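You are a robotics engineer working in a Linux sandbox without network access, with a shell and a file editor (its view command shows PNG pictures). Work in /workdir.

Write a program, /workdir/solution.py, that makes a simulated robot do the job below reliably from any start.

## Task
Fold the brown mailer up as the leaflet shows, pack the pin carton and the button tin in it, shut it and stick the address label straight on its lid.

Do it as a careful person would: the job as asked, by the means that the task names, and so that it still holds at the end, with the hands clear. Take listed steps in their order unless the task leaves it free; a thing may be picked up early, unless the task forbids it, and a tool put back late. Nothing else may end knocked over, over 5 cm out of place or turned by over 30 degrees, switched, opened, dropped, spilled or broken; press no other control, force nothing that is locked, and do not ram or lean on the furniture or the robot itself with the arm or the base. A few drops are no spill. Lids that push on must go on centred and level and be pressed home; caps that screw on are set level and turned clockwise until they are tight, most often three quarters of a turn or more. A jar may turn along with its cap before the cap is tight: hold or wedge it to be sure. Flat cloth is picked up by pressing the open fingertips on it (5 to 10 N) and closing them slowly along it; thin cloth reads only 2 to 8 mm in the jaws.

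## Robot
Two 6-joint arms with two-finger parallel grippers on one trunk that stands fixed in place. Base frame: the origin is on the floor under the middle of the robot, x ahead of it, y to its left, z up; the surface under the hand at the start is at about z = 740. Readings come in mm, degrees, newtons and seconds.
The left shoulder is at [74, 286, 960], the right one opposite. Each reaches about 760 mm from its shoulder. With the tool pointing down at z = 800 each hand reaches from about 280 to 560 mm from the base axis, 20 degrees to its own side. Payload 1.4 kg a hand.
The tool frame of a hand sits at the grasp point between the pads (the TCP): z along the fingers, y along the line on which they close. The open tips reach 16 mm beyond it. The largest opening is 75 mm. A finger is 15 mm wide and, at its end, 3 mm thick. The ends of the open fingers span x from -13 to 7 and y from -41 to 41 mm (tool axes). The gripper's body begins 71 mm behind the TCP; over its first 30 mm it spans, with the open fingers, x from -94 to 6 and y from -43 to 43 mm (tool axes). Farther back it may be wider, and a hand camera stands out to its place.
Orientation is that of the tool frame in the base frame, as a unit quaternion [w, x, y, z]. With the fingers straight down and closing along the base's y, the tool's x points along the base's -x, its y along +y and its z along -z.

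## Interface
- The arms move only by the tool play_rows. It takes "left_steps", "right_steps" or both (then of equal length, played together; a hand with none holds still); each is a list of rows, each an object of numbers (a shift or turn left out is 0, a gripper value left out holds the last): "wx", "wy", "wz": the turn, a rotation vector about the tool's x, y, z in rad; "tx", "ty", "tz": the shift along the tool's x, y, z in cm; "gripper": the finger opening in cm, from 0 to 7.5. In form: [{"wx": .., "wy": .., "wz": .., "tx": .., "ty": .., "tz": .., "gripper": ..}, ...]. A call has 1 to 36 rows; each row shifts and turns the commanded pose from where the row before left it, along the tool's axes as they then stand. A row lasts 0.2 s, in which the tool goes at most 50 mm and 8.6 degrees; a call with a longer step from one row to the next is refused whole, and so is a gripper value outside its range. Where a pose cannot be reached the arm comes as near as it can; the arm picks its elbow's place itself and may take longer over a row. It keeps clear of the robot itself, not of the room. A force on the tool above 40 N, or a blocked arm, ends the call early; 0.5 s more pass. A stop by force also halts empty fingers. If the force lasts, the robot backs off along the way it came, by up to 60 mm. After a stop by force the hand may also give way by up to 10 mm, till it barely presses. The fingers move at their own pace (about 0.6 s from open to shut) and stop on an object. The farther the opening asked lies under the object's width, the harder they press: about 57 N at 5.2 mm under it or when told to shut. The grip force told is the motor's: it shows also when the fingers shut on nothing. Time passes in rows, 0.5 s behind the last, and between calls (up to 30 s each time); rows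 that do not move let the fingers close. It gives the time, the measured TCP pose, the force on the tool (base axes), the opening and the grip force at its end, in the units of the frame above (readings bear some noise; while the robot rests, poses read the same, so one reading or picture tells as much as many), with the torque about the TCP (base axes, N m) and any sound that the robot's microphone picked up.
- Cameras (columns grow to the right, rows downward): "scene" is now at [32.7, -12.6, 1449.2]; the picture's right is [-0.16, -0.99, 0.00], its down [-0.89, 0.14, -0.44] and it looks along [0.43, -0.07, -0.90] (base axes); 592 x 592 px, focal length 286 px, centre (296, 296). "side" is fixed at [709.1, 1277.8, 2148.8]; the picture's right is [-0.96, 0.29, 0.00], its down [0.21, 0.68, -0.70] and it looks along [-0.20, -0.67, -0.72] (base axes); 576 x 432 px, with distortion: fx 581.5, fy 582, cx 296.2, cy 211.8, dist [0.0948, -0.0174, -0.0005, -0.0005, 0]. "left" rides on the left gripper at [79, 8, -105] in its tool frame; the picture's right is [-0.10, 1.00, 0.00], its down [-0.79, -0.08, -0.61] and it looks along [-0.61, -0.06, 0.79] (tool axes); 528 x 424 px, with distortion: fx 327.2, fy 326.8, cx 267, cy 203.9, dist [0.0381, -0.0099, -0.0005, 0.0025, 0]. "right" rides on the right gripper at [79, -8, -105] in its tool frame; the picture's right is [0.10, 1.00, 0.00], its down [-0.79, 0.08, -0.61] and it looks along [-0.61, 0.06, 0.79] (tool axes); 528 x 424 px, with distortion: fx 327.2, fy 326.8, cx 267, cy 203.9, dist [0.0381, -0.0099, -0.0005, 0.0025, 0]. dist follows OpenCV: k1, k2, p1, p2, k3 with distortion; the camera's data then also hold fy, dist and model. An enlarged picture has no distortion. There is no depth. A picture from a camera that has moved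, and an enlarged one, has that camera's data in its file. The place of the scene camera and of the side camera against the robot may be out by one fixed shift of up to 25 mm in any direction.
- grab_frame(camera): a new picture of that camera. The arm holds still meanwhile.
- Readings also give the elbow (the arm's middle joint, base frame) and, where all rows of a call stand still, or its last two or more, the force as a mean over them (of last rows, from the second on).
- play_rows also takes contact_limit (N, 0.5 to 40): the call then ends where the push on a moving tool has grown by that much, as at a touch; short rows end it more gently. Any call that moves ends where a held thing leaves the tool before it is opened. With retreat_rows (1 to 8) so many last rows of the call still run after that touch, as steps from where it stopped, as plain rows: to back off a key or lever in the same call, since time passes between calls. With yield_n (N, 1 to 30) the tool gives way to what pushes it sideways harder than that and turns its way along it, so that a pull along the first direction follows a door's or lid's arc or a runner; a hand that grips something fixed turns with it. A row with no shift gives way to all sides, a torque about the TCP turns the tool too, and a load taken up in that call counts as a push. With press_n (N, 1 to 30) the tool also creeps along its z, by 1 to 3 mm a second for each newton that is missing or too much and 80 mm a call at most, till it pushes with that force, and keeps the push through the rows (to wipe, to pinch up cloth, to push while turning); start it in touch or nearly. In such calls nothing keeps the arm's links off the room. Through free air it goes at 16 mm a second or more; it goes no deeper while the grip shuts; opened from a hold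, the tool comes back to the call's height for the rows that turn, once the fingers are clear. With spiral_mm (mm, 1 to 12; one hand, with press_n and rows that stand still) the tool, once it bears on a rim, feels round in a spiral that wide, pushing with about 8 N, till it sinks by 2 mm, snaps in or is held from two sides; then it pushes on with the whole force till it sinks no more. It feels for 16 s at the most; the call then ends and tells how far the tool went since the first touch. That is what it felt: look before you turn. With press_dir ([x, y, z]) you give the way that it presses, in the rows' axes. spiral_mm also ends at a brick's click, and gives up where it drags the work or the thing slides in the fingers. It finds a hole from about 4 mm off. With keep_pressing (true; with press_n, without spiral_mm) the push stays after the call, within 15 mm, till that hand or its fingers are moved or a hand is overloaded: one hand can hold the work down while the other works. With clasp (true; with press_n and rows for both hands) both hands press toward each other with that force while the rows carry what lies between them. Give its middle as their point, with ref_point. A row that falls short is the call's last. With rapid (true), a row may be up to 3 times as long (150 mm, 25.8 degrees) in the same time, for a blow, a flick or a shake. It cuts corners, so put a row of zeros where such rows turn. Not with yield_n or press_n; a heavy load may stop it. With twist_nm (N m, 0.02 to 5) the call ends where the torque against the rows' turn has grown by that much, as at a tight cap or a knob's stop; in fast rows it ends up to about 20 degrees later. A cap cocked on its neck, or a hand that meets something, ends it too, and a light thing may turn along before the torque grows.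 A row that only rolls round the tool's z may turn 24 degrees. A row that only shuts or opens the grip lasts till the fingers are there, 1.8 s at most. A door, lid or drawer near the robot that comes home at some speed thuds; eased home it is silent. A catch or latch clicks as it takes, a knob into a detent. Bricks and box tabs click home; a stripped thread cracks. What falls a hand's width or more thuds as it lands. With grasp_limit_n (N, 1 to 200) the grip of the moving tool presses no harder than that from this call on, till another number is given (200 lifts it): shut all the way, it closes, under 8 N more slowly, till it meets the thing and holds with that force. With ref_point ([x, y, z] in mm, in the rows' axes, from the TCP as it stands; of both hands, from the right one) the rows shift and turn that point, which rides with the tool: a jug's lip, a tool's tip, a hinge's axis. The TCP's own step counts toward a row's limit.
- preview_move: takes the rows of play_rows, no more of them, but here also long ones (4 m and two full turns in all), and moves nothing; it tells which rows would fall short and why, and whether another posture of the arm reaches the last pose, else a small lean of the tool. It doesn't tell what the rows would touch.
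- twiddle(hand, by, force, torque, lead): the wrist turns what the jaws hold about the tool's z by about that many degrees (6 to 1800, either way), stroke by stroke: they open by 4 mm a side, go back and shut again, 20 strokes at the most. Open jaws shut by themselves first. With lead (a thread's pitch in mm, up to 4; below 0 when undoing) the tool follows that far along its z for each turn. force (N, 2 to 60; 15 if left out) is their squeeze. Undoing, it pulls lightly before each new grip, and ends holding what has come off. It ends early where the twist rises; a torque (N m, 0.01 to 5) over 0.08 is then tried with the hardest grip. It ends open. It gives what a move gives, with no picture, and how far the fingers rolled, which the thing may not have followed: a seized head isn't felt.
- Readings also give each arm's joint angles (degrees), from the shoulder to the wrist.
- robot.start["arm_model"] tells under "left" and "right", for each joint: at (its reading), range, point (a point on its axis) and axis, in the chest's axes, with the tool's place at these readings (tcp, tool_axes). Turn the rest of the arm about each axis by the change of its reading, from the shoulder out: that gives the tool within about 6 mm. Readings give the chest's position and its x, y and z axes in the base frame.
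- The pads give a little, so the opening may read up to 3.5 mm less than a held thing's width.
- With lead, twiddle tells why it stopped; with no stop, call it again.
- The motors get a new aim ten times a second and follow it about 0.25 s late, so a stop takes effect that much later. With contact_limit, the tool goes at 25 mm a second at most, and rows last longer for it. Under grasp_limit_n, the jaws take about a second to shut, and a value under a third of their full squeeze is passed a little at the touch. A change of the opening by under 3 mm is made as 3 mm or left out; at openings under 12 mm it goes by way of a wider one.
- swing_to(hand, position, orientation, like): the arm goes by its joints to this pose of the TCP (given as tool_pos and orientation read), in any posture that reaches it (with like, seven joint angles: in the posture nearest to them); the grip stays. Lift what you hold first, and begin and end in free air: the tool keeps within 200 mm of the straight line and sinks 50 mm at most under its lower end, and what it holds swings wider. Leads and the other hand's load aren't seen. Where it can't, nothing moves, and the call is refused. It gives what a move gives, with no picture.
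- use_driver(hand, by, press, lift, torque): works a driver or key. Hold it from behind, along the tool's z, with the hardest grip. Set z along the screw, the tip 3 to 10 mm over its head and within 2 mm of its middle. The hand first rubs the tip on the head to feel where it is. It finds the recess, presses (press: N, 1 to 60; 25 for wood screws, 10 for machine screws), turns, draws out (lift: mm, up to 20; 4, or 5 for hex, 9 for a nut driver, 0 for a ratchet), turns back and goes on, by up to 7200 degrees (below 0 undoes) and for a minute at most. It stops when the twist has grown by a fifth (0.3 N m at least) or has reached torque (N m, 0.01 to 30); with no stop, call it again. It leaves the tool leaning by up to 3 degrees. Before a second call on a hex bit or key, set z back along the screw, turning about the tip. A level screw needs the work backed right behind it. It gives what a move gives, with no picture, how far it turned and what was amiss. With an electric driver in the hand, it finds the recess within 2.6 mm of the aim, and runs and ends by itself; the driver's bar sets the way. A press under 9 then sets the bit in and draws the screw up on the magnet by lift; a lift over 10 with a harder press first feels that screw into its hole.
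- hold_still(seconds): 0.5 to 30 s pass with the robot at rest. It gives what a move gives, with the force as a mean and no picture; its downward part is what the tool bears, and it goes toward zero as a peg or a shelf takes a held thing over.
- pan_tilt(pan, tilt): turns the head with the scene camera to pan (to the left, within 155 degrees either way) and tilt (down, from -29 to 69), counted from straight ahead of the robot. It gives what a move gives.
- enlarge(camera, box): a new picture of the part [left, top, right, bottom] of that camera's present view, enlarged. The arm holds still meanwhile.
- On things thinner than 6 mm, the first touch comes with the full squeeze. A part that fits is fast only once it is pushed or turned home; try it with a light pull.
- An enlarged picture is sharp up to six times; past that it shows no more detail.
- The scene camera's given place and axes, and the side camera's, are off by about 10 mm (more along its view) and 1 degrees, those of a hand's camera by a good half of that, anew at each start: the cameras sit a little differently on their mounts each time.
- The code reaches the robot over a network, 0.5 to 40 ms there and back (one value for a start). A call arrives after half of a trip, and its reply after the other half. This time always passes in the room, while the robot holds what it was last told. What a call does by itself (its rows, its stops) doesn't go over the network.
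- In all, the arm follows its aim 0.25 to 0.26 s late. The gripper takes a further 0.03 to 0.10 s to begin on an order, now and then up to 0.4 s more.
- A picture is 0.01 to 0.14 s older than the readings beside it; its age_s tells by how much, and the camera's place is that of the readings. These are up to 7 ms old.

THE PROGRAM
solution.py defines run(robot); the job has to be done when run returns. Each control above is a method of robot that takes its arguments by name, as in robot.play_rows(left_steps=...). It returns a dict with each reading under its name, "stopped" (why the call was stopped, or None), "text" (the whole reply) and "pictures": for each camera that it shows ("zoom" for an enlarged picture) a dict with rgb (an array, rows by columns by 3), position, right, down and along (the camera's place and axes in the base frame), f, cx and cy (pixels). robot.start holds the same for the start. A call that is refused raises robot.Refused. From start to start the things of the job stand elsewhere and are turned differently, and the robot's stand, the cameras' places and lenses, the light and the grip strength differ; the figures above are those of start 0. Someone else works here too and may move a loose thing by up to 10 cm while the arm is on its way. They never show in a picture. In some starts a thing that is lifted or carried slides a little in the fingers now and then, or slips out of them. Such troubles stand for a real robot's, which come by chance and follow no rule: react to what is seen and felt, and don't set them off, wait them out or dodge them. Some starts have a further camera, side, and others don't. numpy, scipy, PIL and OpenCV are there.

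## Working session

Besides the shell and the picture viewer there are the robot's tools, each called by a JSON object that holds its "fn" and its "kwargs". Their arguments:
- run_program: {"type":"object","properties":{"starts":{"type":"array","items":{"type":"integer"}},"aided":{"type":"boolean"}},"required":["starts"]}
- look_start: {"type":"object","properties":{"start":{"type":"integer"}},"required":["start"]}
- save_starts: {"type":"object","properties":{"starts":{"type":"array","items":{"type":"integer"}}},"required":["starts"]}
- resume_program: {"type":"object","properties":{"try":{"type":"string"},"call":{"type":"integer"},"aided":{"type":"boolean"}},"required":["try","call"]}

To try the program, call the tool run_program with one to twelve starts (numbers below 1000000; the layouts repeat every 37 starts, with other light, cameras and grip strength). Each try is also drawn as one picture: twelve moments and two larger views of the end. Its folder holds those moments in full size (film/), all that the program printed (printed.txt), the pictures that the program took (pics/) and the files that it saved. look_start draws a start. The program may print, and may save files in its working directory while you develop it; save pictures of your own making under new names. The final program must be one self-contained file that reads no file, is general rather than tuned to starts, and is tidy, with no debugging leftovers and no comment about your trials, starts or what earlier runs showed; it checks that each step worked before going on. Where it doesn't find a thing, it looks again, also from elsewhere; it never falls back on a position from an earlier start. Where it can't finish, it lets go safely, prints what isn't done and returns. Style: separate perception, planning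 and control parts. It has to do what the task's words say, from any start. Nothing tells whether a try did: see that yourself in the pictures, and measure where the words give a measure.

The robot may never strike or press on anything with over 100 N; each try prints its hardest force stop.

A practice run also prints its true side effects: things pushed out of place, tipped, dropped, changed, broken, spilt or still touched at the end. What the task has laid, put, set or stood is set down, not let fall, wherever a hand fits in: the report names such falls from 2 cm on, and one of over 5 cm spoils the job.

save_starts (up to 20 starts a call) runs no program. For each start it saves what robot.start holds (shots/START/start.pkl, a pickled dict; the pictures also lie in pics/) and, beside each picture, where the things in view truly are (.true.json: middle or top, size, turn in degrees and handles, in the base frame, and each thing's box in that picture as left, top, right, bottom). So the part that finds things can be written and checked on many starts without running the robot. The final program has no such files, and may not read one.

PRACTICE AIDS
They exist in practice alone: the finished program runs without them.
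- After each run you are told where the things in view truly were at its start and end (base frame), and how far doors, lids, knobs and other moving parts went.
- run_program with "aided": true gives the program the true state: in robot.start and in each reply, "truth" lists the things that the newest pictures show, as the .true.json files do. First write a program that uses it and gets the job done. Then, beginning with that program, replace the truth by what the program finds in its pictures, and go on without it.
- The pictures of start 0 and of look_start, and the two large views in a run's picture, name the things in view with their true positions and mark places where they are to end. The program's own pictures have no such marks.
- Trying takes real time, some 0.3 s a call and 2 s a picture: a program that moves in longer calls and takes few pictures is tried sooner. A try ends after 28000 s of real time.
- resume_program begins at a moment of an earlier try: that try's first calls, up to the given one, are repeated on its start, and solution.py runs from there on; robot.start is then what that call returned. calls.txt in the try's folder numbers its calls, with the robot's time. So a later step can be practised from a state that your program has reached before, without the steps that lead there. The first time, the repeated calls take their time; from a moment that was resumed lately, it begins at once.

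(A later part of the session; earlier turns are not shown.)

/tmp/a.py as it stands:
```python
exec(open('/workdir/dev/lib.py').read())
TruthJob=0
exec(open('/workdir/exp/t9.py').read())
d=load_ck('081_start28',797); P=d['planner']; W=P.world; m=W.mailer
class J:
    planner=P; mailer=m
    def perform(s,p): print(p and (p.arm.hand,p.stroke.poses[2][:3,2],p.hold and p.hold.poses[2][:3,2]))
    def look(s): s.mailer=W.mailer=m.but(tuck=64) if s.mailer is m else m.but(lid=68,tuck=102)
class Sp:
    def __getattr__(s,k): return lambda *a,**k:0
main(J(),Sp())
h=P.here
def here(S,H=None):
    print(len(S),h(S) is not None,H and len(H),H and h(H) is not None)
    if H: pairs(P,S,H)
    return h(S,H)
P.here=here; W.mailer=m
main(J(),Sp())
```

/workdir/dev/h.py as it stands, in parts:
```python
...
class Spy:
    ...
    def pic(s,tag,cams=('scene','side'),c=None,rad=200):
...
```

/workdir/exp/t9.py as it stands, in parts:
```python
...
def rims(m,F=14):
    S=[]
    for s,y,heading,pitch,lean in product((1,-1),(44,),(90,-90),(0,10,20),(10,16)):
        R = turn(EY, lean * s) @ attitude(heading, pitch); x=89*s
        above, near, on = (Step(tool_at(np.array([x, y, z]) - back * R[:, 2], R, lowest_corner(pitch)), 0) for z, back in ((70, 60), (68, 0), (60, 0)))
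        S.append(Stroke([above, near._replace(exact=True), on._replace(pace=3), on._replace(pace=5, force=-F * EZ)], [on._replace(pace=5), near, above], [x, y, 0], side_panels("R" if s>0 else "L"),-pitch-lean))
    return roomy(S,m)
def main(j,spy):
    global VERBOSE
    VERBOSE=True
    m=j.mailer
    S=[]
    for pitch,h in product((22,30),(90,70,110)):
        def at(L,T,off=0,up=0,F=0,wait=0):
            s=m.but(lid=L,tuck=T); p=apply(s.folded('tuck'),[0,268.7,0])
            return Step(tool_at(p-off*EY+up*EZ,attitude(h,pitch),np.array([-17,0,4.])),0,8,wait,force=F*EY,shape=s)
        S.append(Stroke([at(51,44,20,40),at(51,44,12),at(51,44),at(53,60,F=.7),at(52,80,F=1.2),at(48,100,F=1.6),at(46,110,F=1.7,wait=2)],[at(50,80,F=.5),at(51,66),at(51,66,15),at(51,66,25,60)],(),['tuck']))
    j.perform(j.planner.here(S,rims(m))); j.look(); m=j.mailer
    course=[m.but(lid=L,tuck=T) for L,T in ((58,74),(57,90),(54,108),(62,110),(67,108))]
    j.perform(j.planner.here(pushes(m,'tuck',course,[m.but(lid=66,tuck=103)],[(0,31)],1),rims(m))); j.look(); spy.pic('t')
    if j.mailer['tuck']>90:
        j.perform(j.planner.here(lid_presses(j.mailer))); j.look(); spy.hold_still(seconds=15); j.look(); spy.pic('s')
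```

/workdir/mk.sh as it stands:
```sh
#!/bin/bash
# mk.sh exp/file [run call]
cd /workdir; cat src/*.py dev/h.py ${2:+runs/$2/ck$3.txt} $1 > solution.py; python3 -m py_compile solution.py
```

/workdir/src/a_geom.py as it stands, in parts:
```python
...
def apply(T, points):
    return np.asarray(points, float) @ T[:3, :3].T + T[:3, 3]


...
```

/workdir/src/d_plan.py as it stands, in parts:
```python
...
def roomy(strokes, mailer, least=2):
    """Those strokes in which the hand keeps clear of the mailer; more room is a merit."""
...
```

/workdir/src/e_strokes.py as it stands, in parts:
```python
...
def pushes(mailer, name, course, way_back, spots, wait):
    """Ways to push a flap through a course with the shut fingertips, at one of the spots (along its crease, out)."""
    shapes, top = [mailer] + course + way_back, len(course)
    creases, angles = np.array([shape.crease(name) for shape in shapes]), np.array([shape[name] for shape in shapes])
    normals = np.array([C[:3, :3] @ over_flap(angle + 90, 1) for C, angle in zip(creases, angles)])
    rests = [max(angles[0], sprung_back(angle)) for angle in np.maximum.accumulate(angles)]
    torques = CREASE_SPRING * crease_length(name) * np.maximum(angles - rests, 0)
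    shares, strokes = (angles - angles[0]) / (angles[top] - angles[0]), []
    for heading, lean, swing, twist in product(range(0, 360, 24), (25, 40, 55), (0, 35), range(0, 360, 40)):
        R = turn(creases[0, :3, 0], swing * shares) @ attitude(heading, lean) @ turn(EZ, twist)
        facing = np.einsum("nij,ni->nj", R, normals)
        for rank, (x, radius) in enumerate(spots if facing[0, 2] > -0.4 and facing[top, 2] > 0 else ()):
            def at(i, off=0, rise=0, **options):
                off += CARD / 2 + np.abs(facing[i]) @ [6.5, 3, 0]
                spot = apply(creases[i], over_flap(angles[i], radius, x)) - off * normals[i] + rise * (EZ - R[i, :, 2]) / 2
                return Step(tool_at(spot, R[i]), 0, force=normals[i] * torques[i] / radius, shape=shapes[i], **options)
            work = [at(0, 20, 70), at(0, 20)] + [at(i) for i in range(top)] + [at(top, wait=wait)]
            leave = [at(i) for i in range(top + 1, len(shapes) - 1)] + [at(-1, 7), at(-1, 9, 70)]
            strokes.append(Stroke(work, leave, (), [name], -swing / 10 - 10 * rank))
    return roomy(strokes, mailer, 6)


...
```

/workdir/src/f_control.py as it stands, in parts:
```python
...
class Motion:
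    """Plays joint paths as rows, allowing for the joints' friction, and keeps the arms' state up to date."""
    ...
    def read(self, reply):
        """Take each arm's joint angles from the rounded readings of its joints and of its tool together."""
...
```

{"fn": "resume_program", "kwargs": {"try": "081_start28", "call": 797, "aided": true}}

```text
start 28: the program ran to its end; ended at 2145 s after 48 calls; force stops 0; side effects: none; picture: runs/082_start28/film.png
truly, at the start (base frame, mm): brown mailer middle [403.0, -1.0, 741.0], turned -98.0 degrees; pin carton middle [676.0, 223.0, 748.0], turned -140.0 degrees; brown mailer inside top [406.0, -2.0, 743.0], turned -98.0 degrees; button tin middle [388.0, 336.0, 748.0], turned 18.0 degrees; address label middle [608.0, -337.0, 815.0], turned -78.0 degrees; brown mailer right front ear middle [307.0, -103.0, 741.0], turned to -0.0 degrees (shut 90.0, open 0.0); brown mailer left front ear middle [337.0, 122.0, 741.0], turned to -0.0 degrees (shut 90.0, open 0.0); brown mailer right outer wall middle [386.0, -123.0, 741.0], turned to -0.0 degrees (shut 90.0, open 0.0); brown mailer left wall top middle [423.0, 152.0, 741.0], turned to 0.0 degrees (shut 90.0, open 0.0); brown mailer left inner wall middle [427.0, 184.0, 741.0], turned to 0.0 degrees (shut 90.0, open 0.0); brown mailer left outer wall middle [419.0, 120.0, 741.0], turned to -0.0 degrees (shut 90.0, open 0.0); brown mailer right wall top middle [382.0, -155.0, 741.0], turned to 0.0 degrees (shut 90.0, open 0.0); brown mailer front wall middle [321.0, 10.0, 741.0], turned to -0.0 degrees (shut 90.0, open 0.0); brown mailer right inner wall middle [378.0, -186.0, 741.0], turned to 0.0 degrees (shut 90.0, open 0.0); brown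 mailer right back ear middle [468.0, -125.0, 741.0], turned to 0.0 degrees (shut 90.0, open 0.0); brown mailer left back ear middle [498.0, 101.0, 741.0], turned to 0.0 degrees (shut 90.0, open 0.0)
truly, at the end (base frame, mm): brown mailer middle [560.0, -91.0, 741.0], turned -59.0 degrees; pin carton middle [541.0, -59.0, 751.0], turned -150.0 degrees; button tin middle [574.0, -121.0, 751.0], turned 26.0 degrees; address label middle [608.0, -337.0, 815.0], turned -78.0 degrees; brown mailer left lid wing middle [520.0, -24.0, 817.0], turned to 102.7 degrees (shut 90.0, open 0.0); brown mailer left wall top middle [514.0, -13.0, 800.0], turned to 83.6 degrees (shut 90.0, open 0.0); brown mailer left outer wall middle [512.0, -10.0, 771.0], turned to 89.5 degrees (shut 90.0, open 0.0); brown mailer left inner wall middle [516.0, -17.0, 772.0], turned to 95.7 degrees (shut 90.0, open 0.0); brown mailer left front ear middle [488.0, -29.0, 769.0], turned to 89.5 degrees (shut 90.0, open 0.0); brown mailer lid middle [572.0, -84.0, 833.0], turned to 51.3 degrees (shut 90.0, open 0.0); brown mailer tuck flap middle [516.0, -117.0, 859.0], turned to 55.2 degrees (shut 90.0, open 0.0); brown mailer back wall middle [606.0, -63.0, 771.0], turned to 89.5 degrees (shut 90.0, open 0.0); brown mailer front wall middle [513.0, -118.0, 770.0], turned to 89.9 degrees (shut 90.0, open 0.0); brown mailer right lid wing middle [600.0, -157.0, 817.0], turned to 102.9 degrees (shut 90.0, open 0.0); brown mailer right wall top middle [606.0, -168.0, 799.0], turned to 91.3 degrees (shut 90.0, open 0.0); brown mailer right inner wall middle [604.0, -165.0, 771.0], turned to 88.0 degrees (shut 90.0, open 0.0)
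truly, parts that move: brown mailer right front ear turns from 90 (shut) to 0 (open) degrees: -0 at the start, -0 to -0 on the way, -0 at the end; brown mailer left front ear turns from 90 (shut) to 0 (open) degrees: -0 at the start, -0 to 89.5 on the way, 89.5 at the end; brown mailer right outer wall turns from 90 (shut) to 0 (open) degrees: -0 at the start, -0 to 90.4 on the way, 89.5 at the end; brown mailer left wall top turns from 90 (shut) to 0 (open) degrees: 0 at the start, 0 to 83.8 on the way, 83.6 at the end; brown mailer left inner wall turns from 90 (shut) to 0 (open) degrees: 0 at the start, 0 to 97.3 on the way, 95.7 at the end; brown mailer left outer wall turns from 90 (shut) to 0 (open) degrees: -0 at the start, -0 to 90.4 on the way, 89.5 at the end; brown mailer right wall top turns from 90 (shut) to 0 (open) degrees: 0 at the start, 0 to 93 on the way, 91.3 at the end; brown mailer front wall turns from 90 (shut) to 0 (open) degrees: -0 at the start, -0 to 90.7 on the way, 89.9 at the end
tuck=88 lid=52
    810 r tip=[ -2. -59.  64.] e=[  5. -10.  -3.] F=[ 2. -8.  1.] w=0/37 B=[3. 6.],4,0 tuck=99 lid=48
    811 r tip=[ -3. -84.  69.] e=[ 6. -5. -4.] F=[ 1.  5. -2.] w=0/37 B=[3. 6.],4,0 tuck=68 lid=54 back=89
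    812 r tip=[ -4. -89.  78.] e=[ 6.  0. -2.] F=[ 1.  6. -2.] w=0/38 B=[3. 6.],4,0 tuck=55 lid=51
    813 r tip=[  -6. -104.   78.] e=[ 5. -0. -2.] F=[-0.  5. -2.] w=0/37 B=[3. 6.],4,0 
    814 r tip=[  -7. -112.  139.] e=[ 4.  2. -1.] F=[ 0. -0. -3.] w=0/38 B=[3. 6.],4,0 
    816 l tip=[-88.  51.  63.] e=[1. 0. 1.] F=[-4. -3. -0.] w=0/37 B=[3. 6.],4,0 
    817 l tip=[-90.  49.  65.] e=[ 0. -1. -5.] F=[ 1.  1. -2.] w=0/37 B=[3. 6.],4,0 
    818 l tip=[-108.   31.  120.] e=[-1.  0. -6.] F=[ 5.  5. -2.] w=0/37 B=[3. 6.],4,0 
#819 t=2096 [547. -91. -66.] front=90 back=90 lid=51 tuck=55 oR=90 tR=91 iR=88 beR=90 feR=90 wR=103 oL=90 tL=84 iL=96 beL=90 feL=90 wL=103 
  do right z=[-0.1  0.6 -0.8] at=[  3. -95. 212.] n=10 hold [-94.  45.  77.] cpu=5
    824 l tip=[-92.  49.  67.] e=[-2. -1. -4.] F=[-3. -2. -2.] w=0/37 B=[0. 0.],0,0 
    825 l tip=[-92.  49.  62.] e=[-2. -1.  0.] F=[0. 1. 2.] w=0/38 B=[0. 0.],0,0 
    826 l tip=[-95.  46.  57.] e=[22. 13. 20.] F=[ 2.  2. 17.] w=0/38 B=[0. 0.],0,0 
    828 r tip=[  1. -64. 137.] e=[ 1. -1. -1.] F=[-0. -0.  2.] w=0/38 B=[0. 0.],0,0 
    829 r tip=[  0. -58. 116.] e=[ 0. -1. -2.] F=[ 1. -3.  2.] w=0/39 B=[0. 0.],0,0 tuck=57
    830 r tip=[ -0. -62.  90.] e=[-1. -4. -4.] F=[-0. -2.  4.] w=0/38 B=[0. 0.],0,0 tuck=69 lid=61
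    831 r tip=[ -1. -59.  87.] e=[ 1. -6. -6.] F=[ 0. -4.  3.] w=0/38 B=[2. 4.],2,0 tuck=78
    832 r tip=[ -2. -52.  90.] e=[ 5. -7. -7.] F=[ 1. -7.  3.] w=0/38 B=[ 4. 10.],6,0 tuck=86 lid=59
    833 r tip=[ -3. -54.  77.] e=[ 5. -7. -8.] F=[ 2. -3.  4.] w=0/38 B=[ 5. 11.],6,0 tuck=90 lid=65
    834 r tip=[ -4. -56.  70.] e=[ 5. -5. -7.] F=[ 1. -2.  3.] w=0/38 B=[ 5. 12.],7,0 lid=69
    835 r tip=[ -8. -66.  71.] e=[ 3. -4. -8.] F=[ 1.  2. -2.] w=0/38 B=[ 5. 12.],7,0 tuck=70
    836 r tip=[-10. -86. 138.] e=[ 1. -0. -2.] F=[ 0.  1. -3.] w=0/37 B=[ 5. 12.],7,0 tuck=55 lid=51
    838 l tip=[-90.  49.  64.] e=[-0. -1.  2.] F=[0. 1. 0.] w=0/37 B=[ 5. 12.],7,0 
    839 l tip=[-91.  47.  69.] e=[-2. -2. -1.] F=[-3. -2. -1.] w=0/38 B=[ 5. 12.],7,0 
    840 l tip=[-111.   30.  122.] e=[-3. -1. -4.] F=[7. 5. 0.] w=0/37 B=[ 5. 12.],7,0 
#841 t=2145 [560. -91. -59.] front=90 back=90 lid=51 tuck=55 oR=90 tR=91 iR=88 beR=90 feR=90 wR=103 oL=90 tL=84 iL=96 beL=90 feL=90 wL=103 
real 124 cpu 5
```

```bash
cd /workdir && python3 - <<'E'
s=open('exp/t9.py').read()
a=s.index('    S=[]\n    for pitch,h'); b=s.index('    course=[')
s=s[:a]+s[b:]
s=s.replace('(1,-1),(44,)','(-1,),(20,)').replace('(10,16))','(18,24))').replace('x=89*s','x=88*s').replace('[(0,31)]','[(-60,32)]').replace('return roomy(S,m)','return roomy(S,m,1)').replace('((58,74),(57,90),(54,108),(62,110),(67,108))','((61,72),(60,90),(54,113),(61,114),(67,111))')
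open('exp/t9.py','w').write(s)
s=open('src/e_strokes.py').read()
s=s.replace("work = [at(0, 20, 70), at(0, 20)]","work = [at(0, 20, 70), at(0, 20, exact=True)]")
open('src/e_strokes.py','w').write(s)
E
sed -i "s/'081_start28',797/'082_start28',841/; s/m.but(tuck=64) if s.mailer is m else //" /tmp/a.py; python3 /tmp/a.py | head -8; ./mk.sh exp/t9.py 082_start28 841
```

```text
('right', array([-0.1,  0.6, -0.8]), array([ 0.4,  0. , -0.9]))
('right', array([ 0. ,  0.4, -0.9]), None)
120 True 11 True
(56.0, (1, 8, 49), 'right', array([-0.3,  0.2, -0.9]), array([  0.4,   0. ,  -0.9, -94.5,  20. ,  74.6]))
(56.0, (1, 2, 49), 'right', array([-0.5,  0.4, -0.8]), array([  0.4,   0. ,  -0.9, -94.5,  20. ,  74.6]))
(54.0, (5, 49, 49), 'right', array([-0.4,  0.7, -0.6]), array([  0.4,   0. ,  -0.9, -94.5,  20. ,  74.6]))
(51.0, (2, 49, 49), 'right', array([-0.1,  0.6, -0.8]), array([  0.4,   0. ,  -0.9, -94.5,  20. ,  74.6]))
('right', array([-0.1,  0.6, -0.8]), array([ 0.4,  0. , -0.9]))
```

{"fn": "resume_program", "kwargs": {"try": "082_start28", "call": 841, "aided": true}}

```text
start 28: the program ran to its end; ended at 2194 s after 27 calls; force stops 0; side effects: none; picture: runs/083_start28/film.png
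truly, at the start (base frame, mm): brown mailer middle [403.0, -1.0, 741.0], turned -98.0 degrees; pin carton middle [676.0, 223.0, 748.0], turned -140.0 degrees; brown mailer inside top [406.0, -2.0, 743.0], turned -98.0 degrees; button tin middle [388.0, 336.0, 748.0], turned 18.0 degrees; address label middle [608.0, -337.0, 815.0], turned -78.0 degrees; brown mailer right front ear middle [307.0, -103.0, 741.0], turned to -0.0 degrees (shut 90.0, open 0.0); brown mailer left front ear middle [337.0, 122.0, 741.0], turned to -0.0 degrees (shut 90.0, open 0.0); brown mailer right outer wall middle [386.0, -123.0, 741.0], turned to -0.0 degrees (shut 90.0, open 0.0); brown mailer left wall top middle [423.0, 152.0, 741.0], turned to 0.0 degrees (shut 90.0, open 0.0); brown mailer left inner wall middle [427.0, 184.0, 741.0], turned to 0.0 degrees (shut 90.0, open 0.0); brown mailer left outer wall middle [419.0, 120.0, 741.0], turned to -0.0 degrees (shut 90.0, open 0.0); brown mailer right wall top middle [382.0, -155.0, 741.0], turned to 0.0 degrees (shut 90.0, open 0.0); brown mailer front wall middle [321.0, 10.0, 741.0], turned to -0.0 degrees (shut 90.0, open 0.0); brown mailer right inner wall middle [378.0, -186.0, 741.0], turned to 0.0 degrees (shut 90.0, open 0.0); brown mailer right back ear middle [468.0, -125.0, 741.0], turned to 0.0 degrees (shut 90.0, open 0.0); brown mailer left back ear middle [498.0, 101.0, 741.0], turned to 0.0 degrees (shut 90.0, open 0.0)
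truly, at the end (base frame, mm): brown mailer middle [560.0, -91.0, 741.0], turned -59.0 degrees; pin carton middle [541.0, -59.0, 751.0], turned -150.0 degrees; button tin middle [574.0, -121.0, 751.0], turned 26.0 degrees; address label middle [608.0, -337.0, 815.0], turned -78.0 degrees; brown mailer left lid wing middle [524.0, -22.0, 825.0], turned to 102.7 degrees (shut 90.0, open 0.0); brown mailer left wall top middle [514.0, -13.0, 800.0], turned to 83.6 degrees (shut 90.0, open 0.0); brown mailer left outer wall middle [512.0, -10.0, 771.0], turned to 89.5 degrees (shut 90.0, open 0.0); brown mailer left inner wall middle [516.0, -17.0, 772.0], turned to 95.6 degrees (shut 90.0, open 0.0); brown mailer left front ear middle [488.0, -29.0, 769.0], turned to 89.5 degrees (shut 90.0, open 0.0); brown mailer lid middle [577.0, -81.0, 839.0], turned to 42.2 degrees (shut 90.0, open 0.0); brown mailer tuck flap middle [526.0, -111.0, 872.0], turned to 60.9 degrees (shut 90.0, open 0.0); brown mailer back wall middle [607.0, -63.0, 771.0], turned to 89.5 degrees (shut 90.0, open 0.0); brown mailer front wall middle [513.0, -118.0, 770.0], turned to 89.9 degrees (shut 90.0, open 0.0); brown mailer right lid wing middle [603.0, -155.0, 825.0], turned to 102.9 degrees (shut 90.0, open 0.0); brown mailer right wall top middle [606.0, -168.0, 799.0], turned to 91.3 degrees (shut 90.0, open 0.0); brown mailer right inner wall middle [604.0, -165.0, 771.0], turned to 88.0 degrees (shut 90.0, open 0.0)
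truly, parts that move: brown mailer right front ear turns from 90 (shut) to 0 (open) degrees: -0 at the start, -0 to 89.5 on the way, 89.5 at the end; brown mailer left front ear turns from 90 (shut) to 0 (open) degrees: -0 at the start, -0 to 89.5 on the way, 89.5 at the end; brown mailer right outer wall turns from 90 (shut) to 0 (open) degrees: -0 at the start, -0 to 89.5 on the way, 89.5 at the end; brown mailer left wall top turns from 90 (shut) to 0 (open) degrees: 0 at the start, 0 to 83.6 on the way, 83.6 at the end; brown mailer left inner wall turns from 90 (shut) to 0 (open) degrees: 0 at the start, 0 to 95.7 on the way, 95.6 at the end; brown mailer left outer wall turns from 90 (shut) to 0 (open) degrees: -0 at the start, -0 to 90.4 on the way, 89.5 at the end; brown mailer right wall top turns from 90 (shut) to 0 (open) degrees: 0 at the start, 0 to 91.3 on the way, 91.3 at the end; brown mailer front wall turns from 90 (shut) to 0 (open) degrees: -0 at the start, -0 to 89.9 on the way, 89.9 at the end
  do right z=[-0.1  0.6 -0.8] at=[-57. -96. 211.] n=10 hold [-95.  20.  75.] cpu=3
    846 l tip=[-87.  21.  70.] e=[1. 1. 2.] F=[-2. -1. -0.] w=0/37 B=[0. 0.],0,0 
    847 l tip=[-88.  21.  63.] e=[-0.  1.  3.] F=[-3. -1.  1.] w=0/38 B=[0. 0.],0,0 
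    848 l tip=[-93.  19.  56.] e=[23. -1. 23.] F=[ 1.  3. 16.] w=0/36 B=[0. 0.],0,0 
    851 r tip=[-59. -64. 137.] e=[ 1. -0. -0.] F=[-0. -5.  1.] w=0/37 B=[0. 0.],0,0 
    852 r tip=[-60. -59. 117.] e=[ 0. -0. -2.] F=[ 1. -2.  3.] w=0/37 B=[0. 0.],0,0 tuck=56
    853 r tip=[-60. -63.  86.] e=[-0. -2. -3.] F=[-1. -1.  4.] w=0/37 B=[0. 0.],0,0 tuck=69 lid=63
    854 r tip=[-60. -58.  81.] e=[-2. -6. -6.] F=[-1. -4.  3.] w=0/37 B=[0. 0.],0,0 tuck=83
    855 r tip=[-59. -42.  90.] e=[-2. -9. -6.] F=[-1. -9.  3.] w=0/37 B=[0. 0.],0,0 tuck=105 lid=57 back=87
    856 r tip=[-60. -42.  80.] e=[-2. -8. -6.] F=[ 1. -3.  2.] w=0/37 B=[0. 0.],0,0 tuck=110
    857 r tip=[-60. -44.  70.] e=[-2. -6. -6.] F=[ 0. -2.  3.] w=0/37 B=[0. 0.],0,0 tuck=112
    858 r tip=[-60. -55.  72.] e=[-3. -3. -5.] F=[ 1.  4. -2.] w=0/37 B=[0. 0.],0,0 tuck=99 lid=54
    859 r tip=[-56. -75. 136.] e=[-0.  1. -3.] F=[-0. -0. -4.] w=0/37 B=[0. 0.],0,0 tuck=61 lid=42
    861 l tip=[-85.  21.  67.] e=[3. 1. 7.] F=[-4. -3.  1.] w=0/37 B=[0. 0.],0,0 
    862 l tip=[-87.  20.  69.] e=[ 1. -0.  1.] F=[-1. -1. -2.] w=0/37 B=[0. 0.],0,0 
    863 l tip=[-112.   19.  125.] e=[ 1. -1.  0.] F=[ 6.  4. -2.] w=0/37 B=[0. 0.],0,0 
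#864 t=2194 [560. -91. -59.] front=90 back=90 lid=42 tuck=61 oR=90 tR=91 iR=88 beR=90 feR=90 wR=103 oL=90 tL=84 iL=96 beL=90 feL=90 wL=103 
real 61 cpu 4
```

```bash
cd /workdir && python3 - <<'E'
s=open('exp/t9.py').read()
s=s.replace("    m=j.mailer\n","""    m=j.mailer
    f=Motion.glide
    def glide(self,arm,*a,**k):
        r=f(self,arm,*a,**k)
        if spy.ang['tuck']>95 and len(spy.ims)<8: spy.pic(str(spy.n),('scene','side'),apply(m.base,[-40,-30,80]),90)
        return r
    Motion.glide=glide
""",1)
open('exp/t9.py','w').write(s)
E
./mk.sh exp/t9.py 082_start28 841
```

```text
(no output)
```

{"fn": "resume_program", "kwargs": {"try": "082_start28", "call": 841, "aided": true}}

```text
start 28: the program ran to its end; ended at 2193 s after 34 calls; force stops 0; side effects: none; picture: runs/084_start28/film.png
truly, at the start (base frame, mm): brown mailer middle [403.0, -1.0, 741.0], turned -98.0 degrees; pin carton middle [676.0, 223.0, 748.0], turned -140.0 degrees; brown mailer inside top [406.0, -2.0, 743.0], turned -98.0 degrees; button tin middle [388.0, 336.0, 748.0], turned 18.0 degrees; address label middle [608.0, -337.0, 815.0], turned -78.0 degrees; brown mailer right front ear middle [307.0, -103.0, 741.0], turned to -0.0 degrees (shut 90.0, open 0.0); brown mailer left front ear middle [337.0, 122.0, 741.0], turned to -0.0 degrees (shut 90.0, open 0.0); brown mailer right outer wall middle [386.0, -123.0, 741.0], turned to -0.0 degrees (shut 90.0, open 0.0); brown mailer left wall top middle [423.0, 152.0, 741.0], turned to 0.0 degrees (shut 90.0, open 0.0); brown mailer left inner wall middle [427.0, 184.0, 741.0], turned to 0.0 degrees (shut 90.0, open 0.0); brown mailer left outer wall middle [419.0, 120.0, 741.0], turned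 to -0.0 degrees (shut 90.0, open 0.0); brown mailer right wall top middle [382.0, -155.0, 741.0], turned to 0.0 degrees (shut 90.0, open 0.0); brown mailer front wall middle [321.0, 10.0, 741.0], turned to -0.0 degrees (shut 90.0, open 0.0); brown mailer right inner wall middle [378.0, -186.0, 741.0], turned to 0.0 degrees (shut 90.0, open 0.0); brown mailer right back ear middle [468.0, -125.0, 741.0], turned to 0.0 degrees (shut 90.0, open 0.0); brown mailer left back ear middle [498.0, 101.0, 741.0], turned to 0.0 degrees (shut 90.0, open 0.0)
truly, at the end (base frame, mm): brown mailer middle [560.0, -91.0, 741.0], turned -59.0 degrees; pin carton middle [541.0, -59.0, 751.0], turned -150.0 degrees; brown mailer inside top [563.0, -89.0, 743.0], turned -59.0 degrees; button tin middle [574.0, -121.0, 751.0], turned 26.0 degrees; address label middle [608.0, -337.0, 815.0], turned -78.0 degrees; brown mailer left lid wing middle [524.0, -22.0, 826.0], turned to 102.7 degrees (shut 90.0, open 0.0); brown mailer left wall top middle [514.0, -13.0, 800.0], turned to 83.6 degrees (shut 90.0, open 0.0); brown mailer left outer wall middle [512.0, -11.0, 771.0], turned to 89.5 degrees (shut 90.0, open 0.0); brown mailer left inner wall middle [516.0, -17.0, 772.0], turned to 95.6 degrees (shut 90.0, open 0.0); brown mailer lid middle [577.0, -81.0, 839.0], turned to 42.1 degrees (shut 90.0, open 0.0); brown mailer tuck flap middle [526.0, -111.0, 872.0], turned to 60.8 degrees (shut 90.0, open 0.0); brown mailer back wall middle [607.0, -63.0, 771.0], turned to 89.4 degrees (shut 90.0, open 0.0); brown mailer front wall middle [513.0, -119.0, 770.0], turned to 89.9 degrees (shut 90.0, open 0.0); brown mailer right lid wing middle [603.0, -155.0, 826.0], turned to 102.9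 degrees (shut 90.0, open 0.0); brown mailer right wall top middle [606.0, -168.0, 799.0], turned to 91.3 degrees (shut 90.0, open 0.0); brown mailer right inner wall middle [604.0, -165.0, 771.0], turned to 88.0 degrees (shut 90.0, open 0.0)
truly, parts that move: brown mailer right front ear turns from 90 (shut) to 0 (open) degrees: -0 at the start, -0 to 89.5 on the way, 89.5 at the end; brown mailer left front ear turns from 90 (shut) to 0 (open) degrees: -0 at the start, -0 to 90 on the way, 89.5 at the end; brown mailer right outer wall turns from 90 (shut) to 0 (open) degrees: -0 at the start, -0 to -0 on the way, -0 at the end; brown mailer left wall top turns from 90 (shut) to 0 (open) degrees: 0 at the start, 0 to 83.6 on the way, 83.6 at the end; brown mailer left inner wall turns from 90 (shut) to 0 (open) degrees: 0 at the start, 0 to 95.7 on the way, 95.6 at the end; brown mailer left outer wall turns from 90 (shut) to 0 (open) degrees: -0 at the start, -0 to 90.4 on the way, 89.5 at the end; brown mailer right wall top turns from 90 (shut) to 0 (open) degrees: 0 at the start, 0 to 91.3 on the way, 91.3 at the end; brown mailer front wall turns from 90 (shut) to 0 (open) degrees: -0 at the start, -0 to 89.9 on the way, 89.9 at the end
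  do right z=[-0.1  0.6 -0.8] at=[-57. -96. 211.] n=10 hold [-95.  20.  75.] cpu=3
    846 l tip=[-88.  21.  68.] e=[-0.  1.  0.] F=[1. 0. 2.] w=0/37 B=[0. 0.],0,0 
    847 l tip=[-90.  19.  60.] e=[-2. -1.  0.] F=[-4. -3.  2.] w=0/37 B=[0. 0.],0,0 
    848 l tip=[-92.  19.  56.] e=[24. -1. 23.] F=[-1.  1. 17.] w=0/37 B=[0. 0.],0,0 
    850 r tip=[-60. -64. 138.] e=[ 0. -1.  1.] F=[ 0. -0.  2.] w=0/37 B=[0. 0.],0,0 
    851 r tip=[-60. -60. 117.] e=[-0. -2. -2.] F=[ 1. -4.  2.] w=0/37 B=[0. 0.],0,0 
    852 r tip=[-59. -64.  86.] e=[-0. -3. -3.] F=[ 1. -2.  4.] w=0/37 B=[0. 0.],0,0 tuck=69 lid=63
    853 r tip=[-59. -58.  83.] e=[-1. -7. -4.] F=[-1. -6.  3.] w=0/37 B=[0. 0.],0,0 tuck=82
    858 r tip=[-59. -42.  89.] e=[-1. -9. -7.] F=[-0. -9.  2.] w=0/37 B=[0. 0.],0,0 tuck=106 lid=56 back=88
    861 r tip=[-58. -43.  79.] e=[-1. -8. -7.] F=[ 1. -2.  3.] w=0/37 B=[0. 0.],0,0 tuck=110
    864 r tip=[-59. -44.  71.] e=[-2. -6. -5.] F=[ 1. -2.  2.] w=0/37 B=[0. 0.],0,0 
    867 r tip=[-60. -56.  71.] e=[-2. -4. -6.] F=[ 0.  3. -2.] w=0/37 B=[0. 0.],0,0 tuck=98
    868 r tip=[-57. -75. 138.] e=[-1.  1. -2.] F=[-0.  1. -4.] w=0/37 B=[0. 0.],0,0 tuck=61 lid=42
    870 l tip=[-89.  20.  61.] e=[-0.  0.  1.] F=[-1.  1.  1.] w=0/37 B=[0. 0.],0,0 
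    871 l tip=[-89.  19.  65.] e=[-1. -1. -3.] F=[ 7.  5. -2.] w=0/37 B=[0. 0.],0,0 
    872 l tip=[-115.   18.  121.] e=[-2. -2. -4.] F=[ 8.  4. -0.] w=0/37 B=[0. 0.],0,0 
#873 t=2193 [560. -91. -59.] front=90 back=89 lid=42 tuck=61 oR=90 tR=91 iR=88 beR=90 feR=90 wR=103 oL=90 tL=84 iL=96 beL=90 feL=90 wL=103 
real 69 cpu 4
```

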